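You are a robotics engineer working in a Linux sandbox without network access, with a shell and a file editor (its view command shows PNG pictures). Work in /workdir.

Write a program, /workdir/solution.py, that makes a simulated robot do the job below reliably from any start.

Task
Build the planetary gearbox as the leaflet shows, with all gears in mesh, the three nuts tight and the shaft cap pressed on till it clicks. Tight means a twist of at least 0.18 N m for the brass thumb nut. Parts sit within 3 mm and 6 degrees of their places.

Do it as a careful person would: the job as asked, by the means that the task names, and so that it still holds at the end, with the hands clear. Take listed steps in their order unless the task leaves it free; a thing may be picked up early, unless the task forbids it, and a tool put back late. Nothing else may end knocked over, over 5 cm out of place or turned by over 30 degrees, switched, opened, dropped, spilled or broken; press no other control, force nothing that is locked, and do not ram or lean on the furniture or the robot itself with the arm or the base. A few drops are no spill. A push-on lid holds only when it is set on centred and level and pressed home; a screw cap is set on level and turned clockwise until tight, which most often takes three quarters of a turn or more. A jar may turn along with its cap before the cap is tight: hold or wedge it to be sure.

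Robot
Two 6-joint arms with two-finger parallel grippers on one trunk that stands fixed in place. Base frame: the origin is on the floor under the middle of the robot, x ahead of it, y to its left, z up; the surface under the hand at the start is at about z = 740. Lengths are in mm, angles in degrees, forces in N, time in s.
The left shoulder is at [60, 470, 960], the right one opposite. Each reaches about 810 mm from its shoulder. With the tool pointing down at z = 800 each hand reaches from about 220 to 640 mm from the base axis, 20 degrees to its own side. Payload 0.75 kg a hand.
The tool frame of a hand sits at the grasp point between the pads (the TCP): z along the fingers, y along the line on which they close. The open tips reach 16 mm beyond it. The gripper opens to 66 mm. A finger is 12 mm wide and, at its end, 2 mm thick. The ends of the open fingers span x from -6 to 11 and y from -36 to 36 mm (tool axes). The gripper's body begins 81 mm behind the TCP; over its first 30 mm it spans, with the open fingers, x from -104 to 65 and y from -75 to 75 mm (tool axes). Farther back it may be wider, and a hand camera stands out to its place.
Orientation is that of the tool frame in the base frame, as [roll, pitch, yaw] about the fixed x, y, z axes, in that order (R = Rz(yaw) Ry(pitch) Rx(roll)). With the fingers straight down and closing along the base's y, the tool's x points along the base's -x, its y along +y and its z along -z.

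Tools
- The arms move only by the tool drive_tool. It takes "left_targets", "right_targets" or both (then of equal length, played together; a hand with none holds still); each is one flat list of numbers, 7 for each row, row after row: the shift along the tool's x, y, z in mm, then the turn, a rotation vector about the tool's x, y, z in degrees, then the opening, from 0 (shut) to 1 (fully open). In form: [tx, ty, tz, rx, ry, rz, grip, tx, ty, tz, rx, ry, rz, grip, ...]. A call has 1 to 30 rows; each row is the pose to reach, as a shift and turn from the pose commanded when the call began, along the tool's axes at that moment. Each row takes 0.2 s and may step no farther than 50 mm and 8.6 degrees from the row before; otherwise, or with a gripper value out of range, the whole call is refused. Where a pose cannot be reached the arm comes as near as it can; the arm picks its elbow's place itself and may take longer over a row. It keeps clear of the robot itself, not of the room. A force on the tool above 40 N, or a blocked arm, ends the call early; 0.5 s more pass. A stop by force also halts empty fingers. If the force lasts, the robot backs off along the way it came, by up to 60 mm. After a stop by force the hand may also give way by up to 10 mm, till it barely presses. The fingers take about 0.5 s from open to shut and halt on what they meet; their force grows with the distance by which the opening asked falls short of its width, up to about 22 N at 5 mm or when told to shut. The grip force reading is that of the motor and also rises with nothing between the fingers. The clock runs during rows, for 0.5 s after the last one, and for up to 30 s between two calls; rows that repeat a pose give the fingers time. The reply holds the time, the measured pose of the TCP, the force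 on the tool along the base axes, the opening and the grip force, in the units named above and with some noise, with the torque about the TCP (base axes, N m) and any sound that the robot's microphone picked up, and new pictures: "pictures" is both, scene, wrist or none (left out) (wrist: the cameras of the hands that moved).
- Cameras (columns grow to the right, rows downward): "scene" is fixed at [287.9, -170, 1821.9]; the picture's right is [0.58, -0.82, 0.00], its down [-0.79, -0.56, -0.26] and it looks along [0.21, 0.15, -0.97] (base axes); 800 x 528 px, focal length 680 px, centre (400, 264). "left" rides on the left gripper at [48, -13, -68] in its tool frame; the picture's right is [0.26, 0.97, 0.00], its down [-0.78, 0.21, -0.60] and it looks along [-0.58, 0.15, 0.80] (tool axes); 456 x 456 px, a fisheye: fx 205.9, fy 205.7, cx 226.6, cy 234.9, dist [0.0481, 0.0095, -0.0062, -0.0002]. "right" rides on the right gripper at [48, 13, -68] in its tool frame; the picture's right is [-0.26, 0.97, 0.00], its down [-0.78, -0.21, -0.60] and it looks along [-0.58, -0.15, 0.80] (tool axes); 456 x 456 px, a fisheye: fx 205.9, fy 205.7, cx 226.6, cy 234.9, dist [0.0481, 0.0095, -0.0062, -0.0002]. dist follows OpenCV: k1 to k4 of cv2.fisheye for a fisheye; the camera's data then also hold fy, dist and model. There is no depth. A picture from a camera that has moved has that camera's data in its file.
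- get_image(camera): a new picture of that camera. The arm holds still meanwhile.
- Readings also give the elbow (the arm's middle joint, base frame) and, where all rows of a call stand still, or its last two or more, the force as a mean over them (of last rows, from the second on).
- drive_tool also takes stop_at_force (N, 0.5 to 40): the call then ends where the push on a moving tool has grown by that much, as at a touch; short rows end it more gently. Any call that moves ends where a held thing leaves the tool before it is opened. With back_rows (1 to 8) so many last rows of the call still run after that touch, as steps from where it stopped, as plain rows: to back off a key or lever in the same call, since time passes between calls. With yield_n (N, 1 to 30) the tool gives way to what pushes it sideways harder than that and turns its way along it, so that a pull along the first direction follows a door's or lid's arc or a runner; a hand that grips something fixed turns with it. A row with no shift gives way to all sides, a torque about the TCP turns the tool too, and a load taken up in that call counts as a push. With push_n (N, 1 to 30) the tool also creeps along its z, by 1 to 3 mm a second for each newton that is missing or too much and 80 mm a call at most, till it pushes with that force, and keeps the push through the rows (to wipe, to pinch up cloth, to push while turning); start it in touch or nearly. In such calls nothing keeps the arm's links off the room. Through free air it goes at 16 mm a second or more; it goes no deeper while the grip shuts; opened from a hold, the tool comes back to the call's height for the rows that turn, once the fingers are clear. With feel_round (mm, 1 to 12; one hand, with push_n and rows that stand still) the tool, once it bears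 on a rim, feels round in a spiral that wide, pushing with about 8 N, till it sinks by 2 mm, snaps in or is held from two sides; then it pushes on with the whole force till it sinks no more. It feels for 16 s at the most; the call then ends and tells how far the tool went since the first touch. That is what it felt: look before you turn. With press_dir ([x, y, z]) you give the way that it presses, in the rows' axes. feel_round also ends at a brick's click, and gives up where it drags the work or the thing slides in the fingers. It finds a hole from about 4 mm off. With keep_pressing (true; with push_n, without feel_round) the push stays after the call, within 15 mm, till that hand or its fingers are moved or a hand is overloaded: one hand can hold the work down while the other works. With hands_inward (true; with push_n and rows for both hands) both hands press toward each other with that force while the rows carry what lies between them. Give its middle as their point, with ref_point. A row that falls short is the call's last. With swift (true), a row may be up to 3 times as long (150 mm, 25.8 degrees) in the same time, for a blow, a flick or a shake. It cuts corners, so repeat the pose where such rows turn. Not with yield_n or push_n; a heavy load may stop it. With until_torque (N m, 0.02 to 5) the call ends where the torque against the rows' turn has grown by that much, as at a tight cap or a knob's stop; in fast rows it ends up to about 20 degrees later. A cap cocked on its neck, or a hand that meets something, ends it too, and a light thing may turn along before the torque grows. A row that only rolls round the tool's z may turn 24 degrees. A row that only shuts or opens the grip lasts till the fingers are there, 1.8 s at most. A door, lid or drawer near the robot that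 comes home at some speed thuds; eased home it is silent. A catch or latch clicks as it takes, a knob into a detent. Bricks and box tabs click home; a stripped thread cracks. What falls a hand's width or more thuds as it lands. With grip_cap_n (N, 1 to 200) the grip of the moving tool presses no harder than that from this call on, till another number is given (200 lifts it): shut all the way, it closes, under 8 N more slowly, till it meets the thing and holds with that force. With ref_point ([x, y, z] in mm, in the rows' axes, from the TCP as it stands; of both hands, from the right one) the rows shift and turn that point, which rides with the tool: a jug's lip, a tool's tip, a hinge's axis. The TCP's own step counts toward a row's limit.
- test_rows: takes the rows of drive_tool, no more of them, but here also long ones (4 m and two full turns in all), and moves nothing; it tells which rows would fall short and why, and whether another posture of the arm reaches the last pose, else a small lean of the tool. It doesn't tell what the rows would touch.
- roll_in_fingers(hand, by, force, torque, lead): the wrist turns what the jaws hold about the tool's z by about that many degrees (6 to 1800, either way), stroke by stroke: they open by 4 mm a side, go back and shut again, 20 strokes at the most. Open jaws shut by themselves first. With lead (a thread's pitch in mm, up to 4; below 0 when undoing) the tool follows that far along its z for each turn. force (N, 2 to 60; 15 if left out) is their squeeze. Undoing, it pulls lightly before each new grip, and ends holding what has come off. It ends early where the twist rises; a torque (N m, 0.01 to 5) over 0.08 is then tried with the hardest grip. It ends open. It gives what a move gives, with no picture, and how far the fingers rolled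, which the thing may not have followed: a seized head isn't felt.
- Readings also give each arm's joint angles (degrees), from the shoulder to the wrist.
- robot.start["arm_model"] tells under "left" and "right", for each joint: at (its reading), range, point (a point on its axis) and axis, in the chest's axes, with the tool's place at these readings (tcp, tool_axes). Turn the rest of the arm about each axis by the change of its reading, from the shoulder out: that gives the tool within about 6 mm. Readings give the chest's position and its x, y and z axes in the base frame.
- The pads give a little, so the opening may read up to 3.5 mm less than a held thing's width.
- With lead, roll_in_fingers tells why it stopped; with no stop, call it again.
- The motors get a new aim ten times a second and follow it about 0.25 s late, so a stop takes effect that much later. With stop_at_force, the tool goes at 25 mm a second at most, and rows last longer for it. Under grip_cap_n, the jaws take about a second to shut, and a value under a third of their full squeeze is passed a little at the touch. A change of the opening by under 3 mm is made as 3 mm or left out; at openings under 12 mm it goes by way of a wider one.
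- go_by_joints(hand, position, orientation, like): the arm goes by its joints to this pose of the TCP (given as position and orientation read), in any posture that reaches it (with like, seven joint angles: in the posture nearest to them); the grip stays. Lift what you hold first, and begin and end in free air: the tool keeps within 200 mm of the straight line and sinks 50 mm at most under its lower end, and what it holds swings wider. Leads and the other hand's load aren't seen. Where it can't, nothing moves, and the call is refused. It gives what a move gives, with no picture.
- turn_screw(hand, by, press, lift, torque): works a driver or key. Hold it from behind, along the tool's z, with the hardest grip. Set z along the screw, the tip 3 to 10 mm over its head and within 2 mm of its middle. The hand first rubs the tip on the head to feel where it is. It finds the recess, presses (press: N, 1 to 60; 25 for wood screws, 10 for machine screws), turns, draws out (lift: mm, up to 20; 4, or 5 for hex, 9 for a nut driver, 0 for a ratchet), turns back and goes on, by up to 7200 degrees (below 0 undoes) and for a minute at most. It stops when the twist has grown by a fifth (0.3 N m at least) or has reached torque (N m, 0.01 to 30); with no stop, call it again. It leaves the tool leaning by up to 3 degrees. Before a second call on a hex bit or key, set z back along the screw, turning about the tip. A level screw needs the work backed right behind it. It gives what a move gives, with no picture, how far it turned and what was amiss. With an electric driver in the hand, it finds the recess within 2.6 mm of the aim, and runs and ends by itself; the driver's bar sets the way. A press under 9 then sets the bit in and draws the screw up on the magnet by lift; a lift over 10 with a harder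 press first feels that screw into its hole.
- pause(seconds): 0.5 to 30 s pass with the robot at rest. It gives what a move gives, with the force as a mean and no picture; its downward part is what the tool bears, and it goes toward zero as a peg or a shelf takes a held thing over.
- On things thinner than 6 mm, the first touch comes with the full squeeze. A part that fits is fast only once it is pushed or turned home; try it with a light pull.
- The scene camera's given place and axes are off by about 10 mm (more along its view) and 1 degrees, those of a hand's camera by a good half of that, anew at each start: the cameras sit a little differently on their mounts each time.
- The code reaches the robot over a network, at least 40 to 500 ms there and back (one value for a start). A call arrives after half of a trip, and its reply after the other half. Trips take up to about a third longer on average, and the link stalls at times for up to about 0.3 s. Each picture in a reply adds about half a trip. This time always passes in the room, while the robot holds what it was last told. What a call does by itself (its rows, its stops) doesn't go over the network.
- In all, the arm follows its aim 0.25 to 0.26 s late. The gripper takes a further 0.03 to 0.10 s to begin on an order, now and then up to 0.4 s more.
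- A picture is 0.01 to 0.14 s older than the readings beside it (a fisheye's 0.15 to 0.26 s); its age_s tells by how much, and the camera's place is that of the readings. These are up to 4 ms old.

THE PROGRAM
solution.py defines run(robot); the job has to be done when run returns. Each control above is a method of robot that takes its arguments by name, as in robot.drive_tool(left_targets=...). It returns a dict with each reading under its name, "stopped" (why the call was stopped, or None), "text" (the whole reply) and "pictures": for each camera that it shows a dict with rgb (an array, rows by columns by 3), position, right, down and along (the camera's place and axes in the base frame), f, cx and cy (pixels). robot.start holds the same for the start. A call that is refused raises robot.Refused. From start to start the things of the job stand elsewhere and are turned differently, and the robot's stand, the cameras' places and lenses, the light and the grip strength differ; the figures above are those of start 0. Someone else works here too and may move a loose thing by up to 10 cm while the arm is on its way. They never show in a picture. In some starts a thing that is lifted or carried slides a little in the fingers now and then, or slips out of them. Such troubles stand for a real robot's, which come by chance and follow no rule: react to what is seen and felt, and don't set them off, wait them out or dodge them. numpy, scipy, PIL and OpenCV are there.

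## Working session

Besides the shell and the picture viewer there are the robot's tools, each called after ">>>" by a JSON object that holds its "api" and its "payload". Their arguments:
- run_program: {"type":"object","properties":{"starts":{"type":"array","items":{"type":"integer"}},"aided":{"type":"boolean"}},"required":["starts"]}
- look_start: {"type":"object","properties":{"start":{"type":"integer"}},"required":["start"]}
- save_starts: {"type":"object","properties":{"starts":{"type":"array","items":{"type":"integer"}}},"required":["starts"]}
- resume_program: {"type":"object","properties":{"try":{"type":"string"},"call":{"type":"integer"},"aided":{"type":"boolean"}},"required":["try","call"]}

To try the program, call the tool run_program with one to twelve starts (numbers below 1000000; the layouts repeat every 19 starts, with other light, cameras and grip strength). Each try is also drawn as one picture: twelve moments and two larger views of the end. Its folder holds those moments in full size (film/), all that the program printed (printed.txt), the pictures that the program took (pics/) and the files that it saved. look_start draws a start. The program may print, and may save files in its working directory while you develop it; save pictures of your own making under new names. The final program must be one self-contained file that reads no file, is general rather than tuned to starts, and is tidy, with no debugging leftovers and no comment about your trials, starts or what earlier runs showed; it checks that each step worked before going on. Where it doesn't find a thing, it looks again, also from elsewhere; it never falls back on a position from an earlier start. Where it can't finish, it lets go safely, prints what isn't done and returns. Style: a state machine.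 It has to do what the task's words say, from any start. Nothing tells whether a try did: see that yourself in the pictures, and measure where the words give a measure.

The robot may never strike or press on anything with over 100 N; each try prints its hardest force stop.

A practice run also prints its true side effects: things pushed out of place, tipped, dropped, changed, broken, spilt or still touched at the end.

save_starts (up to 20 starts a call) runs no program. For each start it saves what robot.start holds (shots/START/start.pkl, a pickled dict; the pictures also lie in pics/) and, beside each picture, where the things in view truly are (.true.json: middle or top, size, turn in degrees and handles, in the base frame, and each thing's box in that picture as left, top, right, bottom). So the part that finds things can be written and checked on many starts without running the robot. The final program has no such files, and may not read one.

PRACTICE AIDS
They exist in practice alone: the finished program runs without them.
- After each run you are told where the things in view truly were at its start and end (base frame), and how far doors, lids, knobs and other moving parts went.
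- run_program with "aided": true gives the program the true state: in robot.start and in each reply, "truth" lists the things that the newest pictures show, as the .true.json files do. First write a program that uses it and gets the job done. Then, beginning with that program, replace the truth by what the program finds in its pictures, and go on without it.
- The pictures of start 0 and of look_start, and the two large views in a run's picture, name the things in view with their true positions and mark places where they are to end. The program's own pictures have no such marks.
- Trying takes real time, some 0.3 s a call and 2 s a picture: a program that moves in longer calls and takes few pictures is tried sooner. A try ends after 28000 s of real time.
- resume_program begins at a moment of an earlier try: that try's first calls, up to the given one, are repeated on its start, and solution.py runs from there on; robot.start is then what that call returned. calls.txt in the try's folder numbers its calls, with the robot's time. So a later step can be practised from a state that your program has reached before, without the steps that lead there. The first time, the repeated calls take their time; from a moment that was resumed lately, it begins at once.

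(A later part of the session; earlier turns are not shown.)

```bash
cd /workdir && cat src/d_arm.py src/h_skills.py
```

```text
# --------------------------------------------------------------------------------------
# One arm: its true geometry, its moves and its camera
# --------------------------------------------------------------------------------------
FULL_GAP = 66.0
STILL = np.array([0.015, 0.03, 0.03, 0.08, 0.05, 0.15])
STIFFNESS = np.array([1.4, 4.3, 2.8, 0.45, 1.7, 0.15])
CROSSING_LEVEL, CROSSING_ROOM = 28.0, 13.0
NO_LOAD = np.zeros((0, 3))
NO_DRUMS = np.zeros((0, 4))


class Trouble(Exception):
    """A move was stopped, or something is not as the step needs it."""


@functools.lru_cache(None)
def gripper_points(gap):
    """Points on the fingers, then on the underside of the gripper's body, in the tool frame."""
    sections = np.array([(-2, 8, 0, 2, 16), (-22, 18, 5, 25, -36), (-27, 28, 6, 31, -50), (-34, 28, 8, 30, -72)], float)
    depths = np.r_[16:-36:-3.5, -36:-73:-6]
    points = []
    for low, high, inner, outer, z in zip(*(np.interp(-depths, -sections[:, 4], column) for column in sections.T)):
        for x, y in ((low, inner), (low, (inner + outer) / 2), (low, outer), ((low + high) / 2, outer), (high, inner), (high, outer)):
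            points += [(x, y + gap / 2, z), (x, -y - gap / 2, z)]
    body = [(x, y, z) for x, z in ((-104, -96), (-92, -90), (-78, -84), (-60, -81), (-45, -81), (-96, -112), (-86, -128))
            for y in (-22, -11, 0, 11, 22)]
    body += [(x, y, -81) for x in (-30, 10) for y in range(-75, 76, 10)] + [(65, y, -81) for y in (-30, -15, 0, 15, 30)]
    return np.array(points, float), np.array(body, float)


def clearance(points, drums):
    """How near the points come to drums (x, y, top, radius) that stand on the table."""
    low, high = points.min(0), points.max(0)
    near = (drums[:, 2] > low[2] - 40) & (np.maximum(low[:2] - drums[:, :2], drums[:, :2] - high[:2]).max(1) < drums[:, 3] + 40)
    if not near.any():
        return 40.0
    drums = drums[near]
    aside = np.hypot(points[:, :1] - drums[:, 0], points[:, 1:2] - drums[:, 1]) - drums[:, 3]
    above = points[:, 2:] - drums[:, 2]
    return float(np.where((aside > 0) & (above > 0), np.hypot(aside, above), np.maximum(aside, above)).min())


def camera_pose(picture):
    axes = np.array([picture["right"], picture["down"], picture["along"]]).T
    return pose(picture["position"], Rotation.from_matrix(axes).as_matrix())


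def shoulder_load(joints):
    """The arm's weight on its shoulder joint, in units of the upper arm's."""
    return np.sin(np.radians(joints[1] + 11)) + 0.85 * np.sin(np.radians(joints[1] + joints[2])) + 0.1


def play_at(joints):
    """How far friction keeps each joint behind its aim."""
    return np.array([0.22, 0.13 + 0.38 * abs(shoulder_load(joints)), 0.55, 0.13, 0.12, 0.26])


def command_for(aim):
    """The pose to command, so that the arm sags to this aim of its joints."""
    return forward(aim - (0, 0.8 * shoulder_load(aim), 0.6, 0, 0.15, 0))


def row_count(first, second):
    """How many rows it takes from one set of joint angles to another."""
    step = twist_between(forward(first), forward(second))
    return max(length(step[:3]) / 8.0, length(step[3:]) / 47.0, abs(second - first).max() / 14.0)


def still_owed(owed, sent, sunk):
    """How far an arm has been sent down without sinking; below 0 while its play is not used up."""
    return max(owed + sent - sunk, 0.0 if sunk > 1.2 else -np.inf)


def ahead_of(tool):
    """The level direction in which the fingers point."""
    return unit(tool[:3, 2] * (1, 1, 0))


class Hand:
    """Poses are true ones in the frame of the work; joints are as they are read.

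    A joint lags behind its aim by its play. slack is the reading less the aim.
    """

    def __init__(self, robot, side):
        self.robot, self.side = robot, side
        self.sign = 1 if side == "left" else -1
        self.given_shoulder = pose((60.0, 470.0 * self.sign, 960.0))
        self.shoulder, self.offsets = self.given_shoulder, np.zeros(6)
        self.slack, self.opening = np.zeros(6), FULL_GAP
        self.reply = self.joints = self.partner = self.fingers = None
        self.read(robot.start)
        picture = robot.start["pictures"][side]
        self.lens = Lens(picture)
        self.given_mount = self.mount = inverse(self.tool) @ camera_pose(picture)
        self.sightings, self.heard = [], ""

    def read(self, reply):
        self.reply = reply
        axes = Rotation.from_euler("xyz", reply[self.side + "_orientation"], degrees=True).as_matrix()
        self.joints = backward(inverse(self.given_shoulder) @ pose(reply[self.side + "_position"], axes))

    @property
    def aim(self):
        return self.joints - self.slack

    @property
    def tool(self):
        return self.tool_at(self.joints)

    @property
    def gap(self):
        return self.reply[self.side + "_finger_gap"]

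    @property
    def lift(self):
        """The upward force on the tool."""
        return self.reply[self.side + "_force"][2]

    @property
    def twist(self):
        """The torque on the tool about the upright."""
        return self.reply[self.side + "_ft_torque"][2]

    @property
    def idle(self):
        """How far the aim can be lowered before the shoulder follows."""
        return max(0.0, -(self.slack + play_at(self.joints))[1] * jacobian(self.joints)[5, 1] - 2)

    @property
    def side_of_wrist(self):
        return np.sign(self.joints[5])

    def tool_at(self, joints):
        return self.shoulder @ forward(joints + self.offsets)

    def joints_for(self, tool):
        joints = backward(inverse(self.shoulder) @ tool) - self.offsets
        joints[..., 5] = wrap(joints[..., 5])
        return joints

    def strain(self, tools):
        """How ill these poses of the tool suit the arm; infinite where it cannot take them."""
        joints = self.joints_for(tools)
        room = joint_room(joints)
        strain = (np.maximum(45 - joints[..., 2], 0) / 14) ** 2 + (np.maximum(28 - joints[..., 4], 0) / 8) ** 2
        strain += (np.maximum(12 - room, 0) / 4.5) ** 2 + (np.maximum(abs(joints[..., 3]) - 50, 0) / 30) ** 2
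        strain += (np.maximum(125 - abs(joints[..., 5]), 0) / 60) ** 2
        return np.where(room > 1.5, strain, np.inf)

    def bearing_to(self, place):
        """The heading from the shoulder to a place."""
        return heading(np.asarray(place)[:2] - self.shoulder[:2, 3])

    def from_robot(self, place):
        """A place of the robot's base frame in the frame of the work."""
        return apply(self.shoulder @ inverse(self.given_shoulder), place)

    def within_reach(self, tool, bend=24.0, dip=70.0):
        """The pose, drawn toward the shoulder till the elbow is bent and the upper arm clear of its stop."""
        inward = -toward(self.bearing_to(tool[:3, 3]))
        for _ in range(150):
            joints = self.joints_for(tool)
            if joints[1] < dip and joints[2] > bend:
                break
            tool = shifted(tool, 3 * inward)
        return tool

    def view_pose(self, place, height, swing=20.0, lean=35.0):
        """A pose above the place with the camera looking down on it, or as near as the arm gets."""
        axes = tool_axes(self.bearing_to(place) - self.sign * swing, lean)
        return self.within_reach(pose((place[0], place[1], height), axes), 28, 63)

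    def park_pose(self):
        place = self.from_robot((390, 450 * self.sign, 1020))
        return self.view_pose(place, place[2], lean=25)

    # ----- pictures and calibration

    def shot(self, reply=None):
        picture = (reply or self.robot.get_image(camera=self.side))["pictures"][self.side]
        joints = backward(inverse(self.given_shoulder) @ camera_pose(picture) @ inverse(self.given_mount))
        return self.locate(Shot(picture["rgb"], self.lens, joints, self.gap))

    def locate(self, shot):
        shot.locate(self.tool_at(shot.joints) @ self.mount, self.mount)
        return shot

    def learn(self, shot, fit):
        """Refit shoulder, joint offsets and camera mount to all sightings of the base; return the worst miss."""
        spread = np.linalg.inv(fit.information + 1e-4 * np.eye(6)) + np.diag(np.square([0.1] * 3 + [0.4] * 3))
        self.sightings.append((shot.joints, inverse(shot.camera) @ fit.frame, np.linalg.cholesky(np.linalg.inv(spread)).T))
        finger_weight = np.linalg.cholesky(self.fingers.information + np.diag([2.0] * 3 + [0.01] * 3)).T

        def model(change):
            return (nudged(self.shoulder, change[:6]), self.offsets + np.r_[0, change[6:11]],
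                    nudged(self.mount, change[11:]))

        def misses(change):
            shoulder, offsets, mount = model(change)
            seen = [weight @ own_twist(shoulder @ forward(joints + offsets) @ mount @ base, np.eye(4))
                    for joints, base, weight in self.sightings]
            return np.concatenate([miss / np.sqrt(1 + length(miss) / 6) for miss in seen]
                                  + [shoulder[2, :2] / 0.005, [(shoulder[2, 3] + DISC_LEVEL - 960) / 12], offsets / 2.5,
                                     finger_weight @ twist_between(np.eye(4), self.fingers.frame @ inverse(mount))])
        for _ in range(3):
            now = misses(np.zeros(17))
            slopes = np.array([(misses(0.01 * step) - now) / 0.01 for step in np.eye(17)]).T
            self.shoulder, self.offsets, self.mount = model(-np.linalg.solve(slopes.T @ slopes + 1e-4 * np.eye(17),
                                                                             slopes.T @ now))
        return max(length((self.tool_at(joints) @ self.mount @ base)[:2, 3]) for joints, base, _ in self.sightings)

    # ----- moves

    def send(self, aims, look=False, **options):
        """Drive through these aims of the joints. With look, return a picture from the last one."""
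        steps = [self.aim]
        rest = 2 if row_count(self.aim, aims[-1]) < 0.5 else 4
        for aim in list(aims) + [aims[-1]] * rest * look:
            count = row_count(steps[-1], aim) / (3 if options.get("swift") else 1)
            steps += list(np.linspace(steps[-1], aim, int(count) + 2)[1:])
        for first in range(0, len(steps) - 1, 30):
            start, chunk = inverse(command_for(steps[first])), steps[first + 1:first + 31]
            moves = [start @ command_for(aim) for aim in chunk]
            rows = [float(value) for move in moves for value in (*move[:3, 3], *turn_of(move), self.opening / FULL_GAP)]
            if look and first + 31 >= len(steps):
                options["pictures"] = "wrist"
            reply = self.robot.drive_tool(**{self.side + "_targets": rows}, **options)
            for hand, aim in ((self, chunk[-1]), (self.partner, self.partner.aim)):
                hand.read(reply)
                hand.slack = np.zeros(6) if reply["stopped"] else wrap(hand.joints - aim)
            self.heard += " ".join(line for line in reply["text"].split("\n") if line.startswith("heard"))
            if reply["stopped"]:
                raise Trouble(reply["stopped"].split(";")[0])
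        return self.shot(self.reply) if look else None

    def move(self, *tools, pace=25.0, look=False):
        """Go through these poses of the tool in free air, with the play of the joints taken up beforehand."""
        path = [self.joints] + [np.clip(self.joints_for(tool), JOINT_LOW, JOINT_HIGH) for tool in tools]
        aims, lead = [], -self.slack
        for here, goal in zip(path, path[1:]):
            lead = np.where(abs(goal - here) > STILL, np.sign(goal - here) * play_at(goal), lead)
            count = max(row_count(here, goal) * 1.1, length(forward(goal)[:3, 3] - forward(here)[:3, 3]) / pace)
            aims += list(np.linspace(here, goal, int(count) + 2)[1:] + lead)
        shot = self.send(aims, look)
        moved, play = self.joints - path[0], play_at(self.joints)
        nearby = np.where(abs(moved) > 0.6 * play, -np.sign(moved) * play, self.slack)
        self.slack = np.clip(np.where(abs(np.diff(path, axis=0)).sum(0) > 1.5, (self.slack - lead) / 2, nearby), -play, play)
        return shot

    def lifted(self, tool, rise):
        return self.within_reach(raised(tool, rise), 19, 72) if rise else tool

    def is_clear(self, tool, drums, load, slack=0.0):
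        placed = apply(tool, np.vstack([*gripper_points(round(self.opening)), load]))
        return placed[:, 2].min() > CROSSING_LEVEL - slack and clearance(placed, drums) > CROSSING_ROOM - slack

    def rise_to_clear(self, tool, drums, load=NO_LOAD):
        """By how much the gripper and its load must be lifted from this pose to be well clear of all drums."""
        return next((rise for rise in range(0, 200, 6) if self.is_clear(self.lifted(tool, rise), drums, load)), 200)

    def travel(self, goal, drums, load=NO_LOAD, look=False):
        """Rise till the gripper and its load clear all drums, cross over and come down to the goal."""
        tools = self.tool, goal
        rises = [self.rise_to_clear(tool, drums, load) for tool in tools]
        for _ in range(40):
            ends = np.clip(self.joints_for(np.array([self.lifted(*end) for end in zip(tools, rises)])), JOINT_LOW, JOINT_HIGH)
            if all(self.is_clear(self.tool_at(joints), drums, load, 3) for joints in np.linspace(*ends, 2 * int(row_count(*ends)) + 3)):
                break
            rises[int(tools[1][2, 3] + rises[1] < tools[0][2, 3] + rises[0])] += 12
        up, down = ([self.lifted(tool, rise * share) for share in (0, 1 / 3, 2 / 3, 1)] if rise else [tool]
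                    for tool, rise in zip(tools, rises))
        return self.move(*up[1:], *down[::-1], pace=40, look=look)

    def peek(self, tool, drums, load=NO_LOAD):
        """A picture from this pose, or from as far above it as is safe."""
        return self.travel(self.lifted(tool, self.rise_to_clear(tool, drums, load)), drums, load, look=True)

    def sweep(self, tools, opening, look=False, **options):
        """Set the fingers, then swing through these poses, of which the first is about the present one."""
        joints = self.joints_for(np.array(tools))
        self.opening = opening
        steps = np.diff(joints, axis=0)
        aims = joints[1:] + 1.1 * play_at(joints.mean(0)) * np.tanh(50 * steps / abs(steps).max(1, keepdims=True))
        return self.send([self.aim, *aims], look, swift=True, **options)

    def steered(self, point, shift, roll=0.0):
        """An aim that shifts a point of the tool: down by the arm, sideways by the wrist, which has little play."""
        axes = self.tool[:3, :3]
        sway = np.radians(np.cross(axes.T, axes @ (point + (0, 0, WRIST_TO_TCP))))
        tilt = np.linalg.solve(sway[:2, :2].T, shift[:2] - roll * sway[2, :2])
        spin = np.r_[tilt, roll]
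        aim = forward(self.aim) @ pose(-WRIST_TO_TCP * UP) @ pose(axes=turn(spin)) @ pose(WRIST_TO_TCP * UP)
        return backward(raised(aim, shift[2] - spin @ sway[:, 2]))

    def glide(self, point, shift, roll=0.0):
        """One small step of a point of the tool."""
        self.send([self.steered(point, shift, roll)])

    def jiggle(self, point, shift, radius, roll, phase):
        """Such a step, with a small circle round its end and a roll to and fro."""
        self.send([self.steered(point, shift + radius * toward(phase + angle), roll * np.sin(np.radians(angle)))
                   for angle in np.arange(60.0, 361.0, 60.0)] + [self.steered(point, shift)])

    def settle(self, point, spot, beyond=0.0):
        """Let a point of the tool down to the spot, and up to so far beyond it till it bears; return how far above the spot it is."""
        owed = -self.idle
        for _ in range(30):
            miss = spot - apply(self.tool, point)
            near = beyond and miss[2] > -2.5
            if miss[2] > beyond - 0.8 or owed > (3 if near else 9):
                break
            down = float(np.clip(-0.55 * miss[2], 1.6, 5.0))
            self.glide(point, np.r_[0.6 * miss[:2] * (owed < 2), -down])
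            above = (apply(self.tool, point) - spot)[2]
            owed = still_owed(owed, down, -miss[2] - above)
            if beyond and not near and above < 2.5:
                owed = min(owed, 1.0)
        return (apply(self.tool, point) - spot)[2]

    def press(self, point, force):
        """Bear straight down with a point of the tool that is in touch."""
        levers = np.degrees(jacobian(self.joints + self.offsets, point)[5]) / 1000
        lead = -force * levers / STIFFNESS
        goal = self.joints + lead + np.sign(lead) * play_at(self.joints) * (abs(lead) > 0.2)
        self.send([(self.aim + goal) / 2, goal, goal])

    def relax(self):
        """Stop pressing."""
        self.send([self.joints - self.slack / 2, self.joints])

    def grip(self, opening, look=False):
        self.opening = float(np.clip(opening, 0, FULL_GAP))
        return self.send([self.aim], look)


# --------------------------------------------------------------------------------------
# Handwork: feeling a part into its seat, and running a nut down
# --------------------------------------------------------------------------------------
NUT_SEATED, NUT_TORQUE, THREAD_PITCH, RUN_UP = 57.4, 0.18, 1.0, 4.0


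def feel_in(hand, foot, mouth, bottom, seat):
    """Ease the foot of a held part down through the mouth to the bottom, stirring it where it sticks.

    Return how far above the bottom the foot stays.
    """
    owed, stalls, waits, lowest = -hand.idle, 0, 5, np.inf
    log = []  # dev
    for _ in range(60):
        here = apply(hand.tool, foot)
        rise = here[2] - bottom[2]
        miss = (bottom + (mouth - bottom) * np.clip((rise - seat.rim + 8) / 5, 0, 1) - here)[:2]
        if rise < lowest - 1:
            lowest, stalls = rise, 0
        near, astray = rise < seat.rim + 1.2, length(miss) > 0.5
        log.append('%.1f(%.1f %.1f)' % (rise, *miss))  # dev
        if rise <= seat.free or owed > 14 or stalls >= (2 if rise < seat.free + 1.5 else 5):
            break
        if rise > seat.rim + 2.8:
            down = float(np.clip((rise - seat.rim - 2) / 2, 1.3, 4))
            hand.glide(foot, np.r_[0.5 * miss, -down])
        elif rise > seat.rim + 0.3 and astray and waits:
            down, waits = 0.0, waits - 1
            hand.glide(foot, np.r_[0.5 * miss, 0], 0.6 * (-1) ** waits)
        elif owed < 2.8 or not near:
            down = 1.6 if rise > seat.rim - 2 else float(np.clip(rise - seat.free + 0.4, 1.3, 2.6))
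            hand.glide(foot, np.r_[0.5 * astray * miss, -down])
        else:
            down, stalls = 0.8 * bool(stalls), stalls + 1
            hand.jiggle(foot, np.r_[0.8 * miss, -down if down else 1.0], 0.8 + 0.35 * stalls, seat.roll, 100.0 * stalls)
            log.append('J')  # dev
        sunk = here[2] - apply(hand.tool, foot)[2]
        owed = still_owed(owed, down, sunk)
        if not near and rise - sunk < seat.rim + 1.2:
            owed = min(owed, 1.0)
    note('  lowered to %.1f owed %.1f:' % (rise, owed), *log[3:])  # dev
    return rise


def touch(hand, tool, drums):
    """Bring the shut fingers down on what lies at the corner of this pose."""
    hand.opening = 3.0
    hand.travel(raised(tool, 30), drums)
    hand.move(raised(tool, 12), pace=12)
    above = hand.settle(CORNER, apply(tool, CORNER) + 2 * UP, 6.0)
    note('  touched', above, hand.lift)  # dev
    if abs(above) > 5:
        raise Trouble("the fingers do not rest where they should")


class Strokes:
    """Swings of a hand about a nut. The arm's errors at both ends of the swing are learned and made up for.

    The fingers shut only after a short run-up, since the joints jerk as their friction changes sides.
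    """

    def __init__(self, hand, top, lean, first, last):
        self.hand, self.lean, self.first, self.last = hand, lean, first - RUN_UP, last
        self.top = self.seen = top
        self.lead_first, self.lead_last = np.zeros(3), np.zeros(3)

    @property
    def start(self):
        return nut_tool(self.seen, self.first, self.lean)

    def tools(self, count=5):
        return [nut_tool(self.top + lead, azimuth, self.lean) for lead, azimuth in
                zip(np.linspace(self.lead_first, self.lead_last, count), np.linspace(self.first, self.last, count))]

    def error(self, azimuth):
        return apply(self.hand.tool, CORNER) - apply(nut_tool(self.top, azimuth, self.lean), CORNER)

    def swing_back(self, opening, gain, look=False):
        """Open and swing to the start, about the place where the nut was last seen."""
        self.top = self.seen
        tools = self.tools()
        behind = nut_tool(self.top + self.lead_first, self.first + RUN_UP, self.lean)
        shot = self.hand.sweep([*tools[:0:-1], behind, tools[0]], opening, look)
        self.lead_first = self.lead_first - gain * self.error(self.first)
        return shot

    def rehearse(self):
        """Swing with open fingers till both ends are met well; return whether they are."""
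        self.top = self.seen
        for count in range(7):
            self.hand.sweep(self.tools(), STROKE_GAP + 2)
            at_end = self.error(self.last)
            self.lead_last = self.lead_last - 0.7 * at_end
            self.swing_back(STROKE_GAP + 2, 0.7)
            miss = max(length(self.error(self.first)), length(at_end))
            note('  dry', self.error(self.first), at_end, self.lead_first, self.lead_last)  # dev
            if count and miss < 1.6:
                break
        return miss < 3.5

    def turn(self, rows=4, look=False, **options):
        """Grip, turn, open and swing back. Return the twist at the end of the turn and, with look, a picture."""
        at_start = self.error(self.first)  # dev
        self.hand.sweep(self.tools(rows + 1), 0.0, **options)
        twist, gap = self.hand.twist, self.hand.gap
        note('  stroke', at_start.round(1), self.error(self.last).round(1), gap, twist, self.hand.partner.lift, self.lead_first.round(1), self.lead_last.round(1))  # dev
        shot = self.swing_back(STROKE_GAP - 3, 0.3, look)
        if gap < 20:
            raise Trouble("the fingers missed the nut")
        return twist, shot
```

```bash
cd /workdir && cat src/f_survey.py src/g_work.py
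```

```text
# --------------------------------------------------------------------------------------
# Finding loose parts by their colours, and measuring them by their edges
# --------------------------------------------------------------------------------------
class Look:
    """The inner and outer radius of a part's top face, and the run of tints that it takes on, with their spread."""

    def __init__(self, inner, outer, spread, *tints):
        self.inner, self.outer, self.spread = inner, outer, spread
        self.tints = np.float32(np.vstack([np.linspace(first, second, 5) for first, second in zip(tints, tints[1:])]))

    def likeness(self, tints):
        flat = tints.reshape(-1, 3).T
        apart = ((self.tints ** 2).sum(1)[:, None] - 2 * self.tints @ flat).min(0) + (flat ** 2).sum(0)
        return np.exp(-apart / self.spread ** 2).reshape(tints.shape[:-1])


LOOKS = {COVER: Look(9, 17, 0.13, (-0.11, 0.24, 0.01), (-0.11, 0.25, 0.14)),
         RING: Look(54, 63, 0.3, (0.65, 0.2, -0.2), (1.1, 0.2, -0.27)),
         CRANK: Look(7, 13, 0.35, (-0.8, -0.42, 0.06), (-1.5, -0.52, -0.05)),
         SUN: Look(8, 17, 0.22, (0.05, -0.78, 0.03), (0.07, -1.25, 0.0)),
         PLANET: Look(6, 17, 0.3, (-0.6, 0.24, 0.06), (-1.35, 0.25, 0.0)),
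         BEARING: Look(5.5, 10, 0.16, (-0.2, 0.47, -0.03), (-0.37, 0.72, -0.15)),
         CAP: Look(0, 8.0, 0.12, (0.27, -0.03, 0.02), (0.48, -0.55, -0.07), (0.48, -0.3, -0.2), (0.36, -0.2, -0.06)),
         NUT: Look(4.5, 12, 0.13, (0.1, -0.55, -0.08), (0.0, -0.35, 0.07), (-0.12, -0.12, 0.16), (-0.13, 0.22, 0.19)),
         DOWEL: Look(0, 3.5, 0.11, (-0.09, 0.21, -0.08), (-0.11, 0.26, 0.14))}
WORKTOP = Look(0, 0, 0.17, (0.0, 0.0, -0.25), (0.0, 0.0, 0.0), (0.07, -0.05, 0.08), (0.0, 0.03, 0.12))
SEARCH_STEP = 2.0


def mean_in(image, inner, outer):
    """At each point of a search grid, the mean between two radii."""
    apart = np.linalg.norm(level_grid(ORIGIN, SEARCH_STEP * np.ceil(outer / SEARCH_STEP), SEARCH_STEP), axis=-1)
    kernel = np.float32((apart >= inner) & (apart <= outer))
    return cv2.filter2D(image, -1, kernel / kernel.sum(), borderType=cv2.BORDER_CONSTANT)


def room_on(grid, drums):
    """How far each point of a search grid is from the nearest drum."""
    clear = np.ones(grid.shape[:2], np.uint8)
    for x, y, _, radius in drums:
        middle = np.round(((x, y) - grid[0, 0, :2]) / SEARCH_STEP)
        cv2.circle(clear, (int(middle[0]), int(middle[1])), round(radius / SEARCH_STEP), 0, -1)
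    return SEARCH_STEP * np.minimum(cv2.distanceTransform(clear, cv2.DIST_L2, 5), 200)


def views_of(grid, shots):
    """For each picture that shows some of a level grid: the picture, that window of the grid, its pixels and their weights."""
    for shot in shots:
        window = tuple(slice(*np.searchsorted(line, (middle - 300, middle + 300)))
                       for line, middle in ((grid[:, 0, 1], shot.eye[1]), (grid[0, :, 0], shot.eye[0])))
        if grid[window].size:
            pixels = shot.pixels(grid[window])
            nearness = np.exp(-(np.linalg.norm(grid[window] - shot.eye, axis=-1) / 240) ** 3)
            yield shot, window, pixels, np.float32(nearness * (sample(shot.free, pixels) > 3))


def sight(kind, shots, middle, reach, taken):
    """(score, rough frame) of what looks like this kind of part and lies clear of the taken drums, the best first."""
    look = LOOKS[kind]
    grid = level_grid(np.r_[middle[:2], BOARD + kind.depth], reach, SEARCH_STEP)
    total, weights = np.zeros(grid.shape[:2]), np.full(grid.shape[:2], 0.08)
    room = room_on(grid, taken)
    for shot, window, pixels, nearness in views_of(grid, shots):
        seen, tints = np.float32(nearness > 0), sample(shot.tint, pixels)
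        likeness = look.likeness(tints)
        strange = np.maximum(1.5 * likeness, (1 - WORKTOP.likeness(tints)) * (room[window] > 0))
        face, face_seen = (mean_in(image, look.inner, look.outer) for image in (likeness * seen, seen))
        around, around_seen = (mean_in(image, look.outer + 7, look.outer + 13) for image in (strange * seen, seen))
        score = face / (face_seen + 0.05) * np.clip(1 - around / (around_seen + 0.05), 0, 1)
        weight = face_seen ** 3 * cv2.dilate(nearness, np.ones((5, 5)))
        total[window] += weight * (score + cv2.dilate(score, np.ones((5, 5)))) / 2
        weights[window] += weight
    score = cv2.GaussianBlur(total / weights, (0, 0), 1.0)
    if kind is not RING:
        score *= (room > min(look.outer, 6)) * np.clip(room / (look.outer + 12), 0.6, 1)
    found = []
    while len(found) < 8 and score.max() > 0.12:
        place = grid[np.unravel_index(score.argmax(), score.shape)]
        share, frame = rough_frame(kind, shots, place)
        found.append((score.max() * share, frame))
        score[np.linalg.norm(grid - place, axis=-1) < 2 * look.outer + 6] = 0
    return sorted(found, key=lambda pair: -pair[0])


def rough_frame(kind, shots, place):
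    """A level frame at the place, turned so that the part's arms lie on its colour, and the share of them that does."""
    if kind.period < 60:
        return 1.0, pose(place)
    bulk = np.array(kind.shape.bulk)
    arms = bulk[(bulk[:, 2] == 0) & bulk[:, :2].any(1), :3]
    frames = [pose(place, about_z(angle)) for angle in np.arange(0.0, kind.period, 3.0)]
    points = np.array([apply(frame, arms) for frame in frames])
    weights = np.array([shot.sees(points) / length(shot.eye - place) ** 4 for shot in shots]) + 1e-16
    likeness = [LOOKS[kind].likeness(sample(shot.tint, shot.pixels(points))) for shot in shots]
    shares = ndimage.gaussian_filter1d(np.average(likeness, 0, weights).mean(1), 2.0, mode="wrap")
    return shares.max(), frames[shares.argmax()]


def roughness(shots, grid):
    """At each point of a search grid on the board, how much the pictures show there besides bare worktop."""
    total, weights = np.full(grid.shape[:2], 0.05), np.full(grid.shape[:2], 0.05)
    for shot, window, pixels, nearness in views_of(grid, shots):
        soft = cv2.GaussianBlur(shot.tint, (0, 0), 0.9) * np.float32((2.0, 2.0, 3.3))
        lines = np.linalg.norm(soft - cv2.GaussianBlur(soft, (0, 0), 2.2), axis=-1) / 0.035
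        rough = np.maximum(sample(lines, pixels), 2 - 3 * WORKTOP.likeness(sample(shot.tint, pixels)))
        weight = cv2.erode(nearness, np.ones((5, 5))) ** 2
        total[window] += weight * mean_in(np.clip(rough, 0, 2), 0, 5)
        weights[window] += weight
    return total / weights


RESTING_TILTS = {PLANET: (16,), RING: (7,), BEARING: (18,), NUT: (18, 36), CAP: (28, 90)}


def best_fit(shots, kind, starts, others, tilt=5.0, reaches=(6, 4, 3, 2, 1.5)):
    """The fit from these starting poses that matches the most edges."""
    spread = (0.01, 0.01, 5, 4, 4, 4) if kind is DOWEL else (tilt, tilt, 5, 4, 4, 4)
    return max((fit_shape(shots, kind.shape, frame, spread, reaches, others) for frame in starts), key=lambda fit: fit.count)


def tooth_phases(kind, frame):
    return [spun(frame, angle) for angle in (np.arange(3) * kind.period / 3 if 0 < kind.period < 60 else [0.0])]


def measure(kind, shots, rough, others):
    """A loose part's pose from close views, the last of them from above, however it is tilted."""
    ray = (shots[-1].eye - rough[:3, 3]) / (shots[-1].eye - rough[:3, 3])[2]
    fit = best_fit(shots, kind, [frame for rise in (-7, 0, 6) for frame in tooth_phases(kind, shifted(rough, rise * ray))], others)
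    if fit.share < 0.8 and kind in RESTING_TILTS:
        starts = [frame for tilt in RESTING_TILTS[kind] for axis in toward(np.arange(0.0, 360.0, 60 if tilt < 30 else 30))
                  for rise in (-6, 1) for frame in tooth_phases(kind, pose(
                      rough[:3, 3] + (rise - kind.depth / 3) * ray, turn(tilt * axis) @ rough[:3, :3]) @ pose(kind.depth / 3 * UP))]
        fit = max(fit, best_fit(shots, kind, starts, others), key=lambda fit: fit.count)
    fit = best_fit(shots, kind, tooth_phases(kind, fit.frame), others, reaches=(3, 2, 1.5))
    level = fit_shape(shots, kind.shape, levelled(fit.frame), (0.01, 0.01, 5, 4, 4, 4), (3, 2, 1.5), others)
    return level if lean_of(fit.frame) < 140 / kind.radius and level.count > 0.8 * fit.count else fit


# --------------------------------------------------------------------------------------
# Calibration: each arm learns its true geometry from its own fingers and from the base
# --------------------------------------------------------------------------------------
CALIBRATION_VIEWS = ((40, 130, 20, 40), (150, 110, 15, 50), (30, 110, 55, 45), (110, 190, 60, 20), (60, 95, 15, 30), (0, 80, 25, 42))


def calibrate(hand, attempt):
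    """Tie the hand to the frame of the base as it stands; raise Trouble if that fails."""
    hand.shoulder, hand.offsets, hand.mount, hand.sightings = hand.given_shoulder, np.zeros(6), hand.given_mount, []
    shots = []
    for gap in (66, 33, 10):
        hand.opening = gap
        spot = np.array([470, hand.sign * (60 + 2.5 * gap), 0]) + 70 * min(attempt, 1) * toward(140.0 * attempt)
        shots.append(hand.move(hand.view_pose(spot, 960), pace=45, look=True))
    hand.fingers = fit_mount(shots, hand.given_mount)
    hand.mount, hand.opening = hand.fingers.frame, FULL_GAP
    found = [(fit, shot) for shot in shots for fit in [find_base(hand.locate(shot), DISC_LEVEL)] if fit]
    note(hand.side, 'mount', twist_between(hand.given_mount, hand.mount), hand.fingers.share, [(f.count, round(f.share, 2)) for f, _ in found])  # dev
    if not found or hand.fingers.share < 0.4:
        raise Trouble(f"the {hand.side} camera does not see the base and its own fingers")
    fit, shot = max(found, key=lambda pair: pair[0].count)
    to_work = inverse(pose(np.r_[fit.frame[:2, 3], DISC_LEVEL], about_z(yaw_of(fit.frame))))
    hand.shoulder, fit.frame = to_work @ hand.shoulder, to_work @ fit.frame
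    miss = hand.learn(hand.locate(shot), fit)
    for back, height, swing, lean in CALIBRATION_VIEWS:
        place = -back * toward(hand.bearing_to(ORIGIN) - hand.sign * swing)
        shot = hand.move(hand.view_pose(place, height, swing, lean), pace=45, look=True)
        fit = fit_shape([shot], BASE_SHAPE, np.eye(4), (3, 3, 3, 15, 15, 15), (14, 10, 7, 4, 2.5, 1.5, 1.5))
        if fit.share < 0.6:
            shot = hand.shot()
            fit = find_base(shot, 0.0)
        if fit:
            miss = hand.learn(shot, fit)
            note('   ', twist_between(np.eye(4), fit.frame), fit.share, fit.count, miss)  # dev
        if miss > 6:
            break
    note('offsets', hand.offsets, 'shoulder', twist_between(np.eye(4), hand.shoulder))  # dev
    if miss > 6 or len(hand.sightings) < 6:
        raise Trouble(f"the {hand.side} camera's views of the base do not agree")


# --------------------------------------------------------------------------------------
# What is known of the worktop: the base, the parts and the free places
# --------------------------------------------------------------------------------------
SURVEY_SPOTS = ((-40, 60), (-170, 60), (-170, 230), (-150, 400), (-30, 420), (-40, 240), (80, 400), (80, 230), (70, 70))


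class Work:
    def __init__(self):
        self.base, self.parts = np.eye(4), []
        self.middle = self.bare = None
        self.pegs = self.decoys = NO_DRUMS
        self.spares = {}

    @property
    def grid(self):
        return level_grid(self.middle, 540, SEARCH_STEP)

    def drums(self, but=None):
        return np.vstack([placed_bulk(BASE_SHAPE, self.base)] + [part.drums for part in self.parts if part is not but])

    def taken(self, but):
        """The drums in which a part need not be looked for. The disc is among them unless the part may lie on it."""
        on_disc = length((but.place - self.base[:3, 3])[:2]) < DISC_RADIUS + 40
        return np.vstack([self.drums(but)[int(on_disc):], self.decoys])

    def solids(self, but=None):
        return placed_solids(BASE_SHAPE, self.base) + [solid for part in self.parts if part is not but
                                                       for solid in placed_solids(part.kind.shape, part.frame)]

    def seated(self, kind):
        return [part for part in self.parts if part.kind is kind and part.seat]

    def loose(self, kind):
        return [part for part in self.parts if part.kind is kind and not part.seat]

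    def take_stock(self, shots):
        """Find all parts that are not yet seated, the pegs beside them and the bare patches."""
        self.parts = [part for part in self.parts if part.seat]
        for kind in LOOKS:
            missing = sum(seat.kind is kind for seat in SEATS) - len(self.seated(kind))
            if missing:
                found = sight(kind, shots, self.base[:3, 3], 540, np.vstack([self.drums(), self.decoys]))
                self.parts += [Part(kind, frame) for _, frame in found[:missing]]
                self.spares[kind] = found[missing:]
                note(kind.name, *['%.2f@%d,%d' % (score, *frame[:2, 3]) for score, frame in found[:missing + 1]])  # dev
        self.middle = np.r_[self.base[:2, 3], BOARD]
        rough = roughness(shots, self.grid)
        self.bare = rough < max(0.66, 1.6 * np.median(rough[rough < 0.9]))
        room = room_on(self.grid, self.drums())
        pegs = self.grid[::2, ::2][((ndimage.distance_transform_edt(~self.bare) * SEARCH_STEP > 6.5) & (room > 7) & (room < 45))[::2, ::2]]
        self.pegs = np.c_[pegs[:, :2], np.tile((2.0, 2.0), (len(pegs), 1))]

    def rests(self, part, hands):
        """Poses in which the part can be laid down on a bare patch, those that suit both arms first."""
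        grid = self.grid
        room = np.float32(np.minimum(ndimage.distance_transform_edt(self.bare) * SEARCH_STEP + 3, room_on(grid, self.drums(part))))
        spots, spot_room = grid[::5, ::5].reshape(-1, 3), room[::5, ::5].ravel()
        reach = np.max([np.linalg.norm(spots - hand.shoulder[:3, 3], axis=1) for hand in hands], 0)
        merit = np.minimum(spot_room, 45) - np.maximum(reach, 640) / 3 - np.linalg.norm(spots - self.base[:3, 3], axis=1) / 8
        merit[(spot_room < min(part.kind.radius, 20) + 8) | (reach > 900)] = -np.inf
        for _ in range(18):
            if np.isfinite(merit.max()):
                spot = spots[merit.argmax()]
                merit[np.linalg.norm(spots - spot, axis=1) < 45] = -np.inf
                for frames in resting_poses(part, spot):
                    drums = Part(part.kind, frames[0]).drums
                    if (sample(room, (drums[:, :2] - grid[0, 0, :2]) / SEARCH_STEP) > drums[:, 3] + 6).all():
                        yield frames

    def seat_frames(self, seat):
        """Where a part meets its seat as things stand now, and where it comes to rest; both at the height of rest."""
        rest = self.base @ pose(seat.place + seat.top * UP)
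        pins = [part for part in self.parts if part.seat and part.kind in (DOWEL, SUN) and length(part.seat.place - seat.place) < 1]
        if seat.kind is PLANET:
            sun = self.seated(SUN)[0]
            rest = pose(rest[:3, 3], about_z(2 * heading(pins[0].place - sun.place) - yaw_of(sun.frame) + 190))
        elif seat.kind is RING:
            sides = np.array([heading(planet.place - rest[:3, 3]) for planet in self.seated(PLANET)])
            phases = sides + (wrap(np.array([yaw_of(planet.frame) for planet in self.seated(PLANET)]) - sides, 20) + 10) / 3
            rest = pose(rest[:3, 3], about_z(np.angle(np.exp(54j * np.radians(phases)).sum(), deg=True) / 54))
        elif seat.kind is COVER:
            rest = spun(rest, 60)
        on_pin = pins and seat.kind not in (RING, COVER)
        return pose(np.r_[pins[0].place[:2], rest[2, 3]], rest[:3, :3]) if on_pin else rest, rest

    def goals(self, seat):
        """All poses in which a part may be let go at its seat."""
        frame = raised(self.seat_frames(seat)[1], seat.free + 2 * (seat.kind in (BEARING, PLANET)))
        return turned_goals(frame, 10 if seat.kind is CRANK else seat.kind.period)

    def move_base(self, frame):
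        for part in self.parts:
            if part.seat:
                part.frame = frame @ inverse(self.base) @ part.frame
        self.base = frame

    def fit_base(self, shot, but=None, reaches=(10, 7, 4, 2.5, 1.5, 1.5)):
        covers = [cover for cover in self.seated(COVER) if cover is not but]
        shape = base_shape(True, range(len(self.seated(DOWEL)), 3), not self.seated(SUN), not self.seated(RING), not covers)
        for cover in covers:
            shape.join(COVER.shape, inverse(self.base) @ cover.frame)
        level = pose(np.r_[self.base[:2, 3], 0], about_z(yaw_of(self.base)))
        fit = fit_shape([shot], shape, self.base, (0.2, 0.2, 1, 3, 3, 0.4), reaches, self.solids(), level)
        shot.marks[:] = [m for m in shot.marks if len(m[0].points) != len(shape.points)] + [(shape, fit.frame, self.solids())]  # dev
        return fit

    def anchor(self, shot, but=None, **options):
        """Refit the base, with all that sits on it, to a picture; return whether it was seen."""
        fit = self.fit_base(shot, but, **options)
        note('  base', twist_between(np.eye(4), fit.frame), fit.share, fit.count)  # dev
        if fit.share > 0.53 and fit.count > 40:
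            self.move_base(fit.frame)
        return fit.share > 0.53 and fit.count > 40

    def align(self, shots, but):
        """Anchor the base to each picture in turn, and make their cameras agree on it; return whether it was seen."""
        seen = []
        for shot in shots:
            before = self.base
            if self.anchor(shot, but):
                for earlier in seen:
                    earlier.locate(self.base @ inverse(before) @ earlier.camera, earlier.mount)
                seen.append(shot)
        return bool(seen)

    def find_again(self, shot):
        """Like anchor, for a base that may have been shifted and turned."""
        before, fits = self.base, []
        for place in (before[:3, 3], find_disc(shot, 0.0)):
            for angle in np.arange(-42, 43, 6.0) if place is not None else ():
                self.move_base(pose(np.r_[place[:2], 0], about_z(yaw_of(before) + angle)))
                fits.append(self.fit_base(shot))
        self.move_base(max(fits, key=lambda fit: fit.count).frame)
        if self.anchor(shot):
            return True
        self.move_base(before)
        return False

    def follow(self, shots):
        """Refit the seated dowels and gears, which lean and turn a little in their seats."""
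        for part in self.parts:
            if part.seat and part.kind in ((SUN,) if self.seated(COVER) else (DOWEL, SUN, PLANET)):
                others = self.solids(part)
                fit = max((fit_shape(shots, part.kind.shape, frame, (0.01, 0.01, 4, 1.5, 1.5, 0.01), others=others)
                           for frame in tooth_phases(part.kind, part.frame)), key=lambda fit: fit.count)
                note('  seated', part.kind.name, twist_between(part.frame, fit.frame)[2:5], fit.share, fit.count)  # dev
                if fit.share > 0.4 and fit.count > 15:
                    part.frame = fit.frame
                shots[-1].marks.append((part.kind.shape, part.frame, others))  # dev
```

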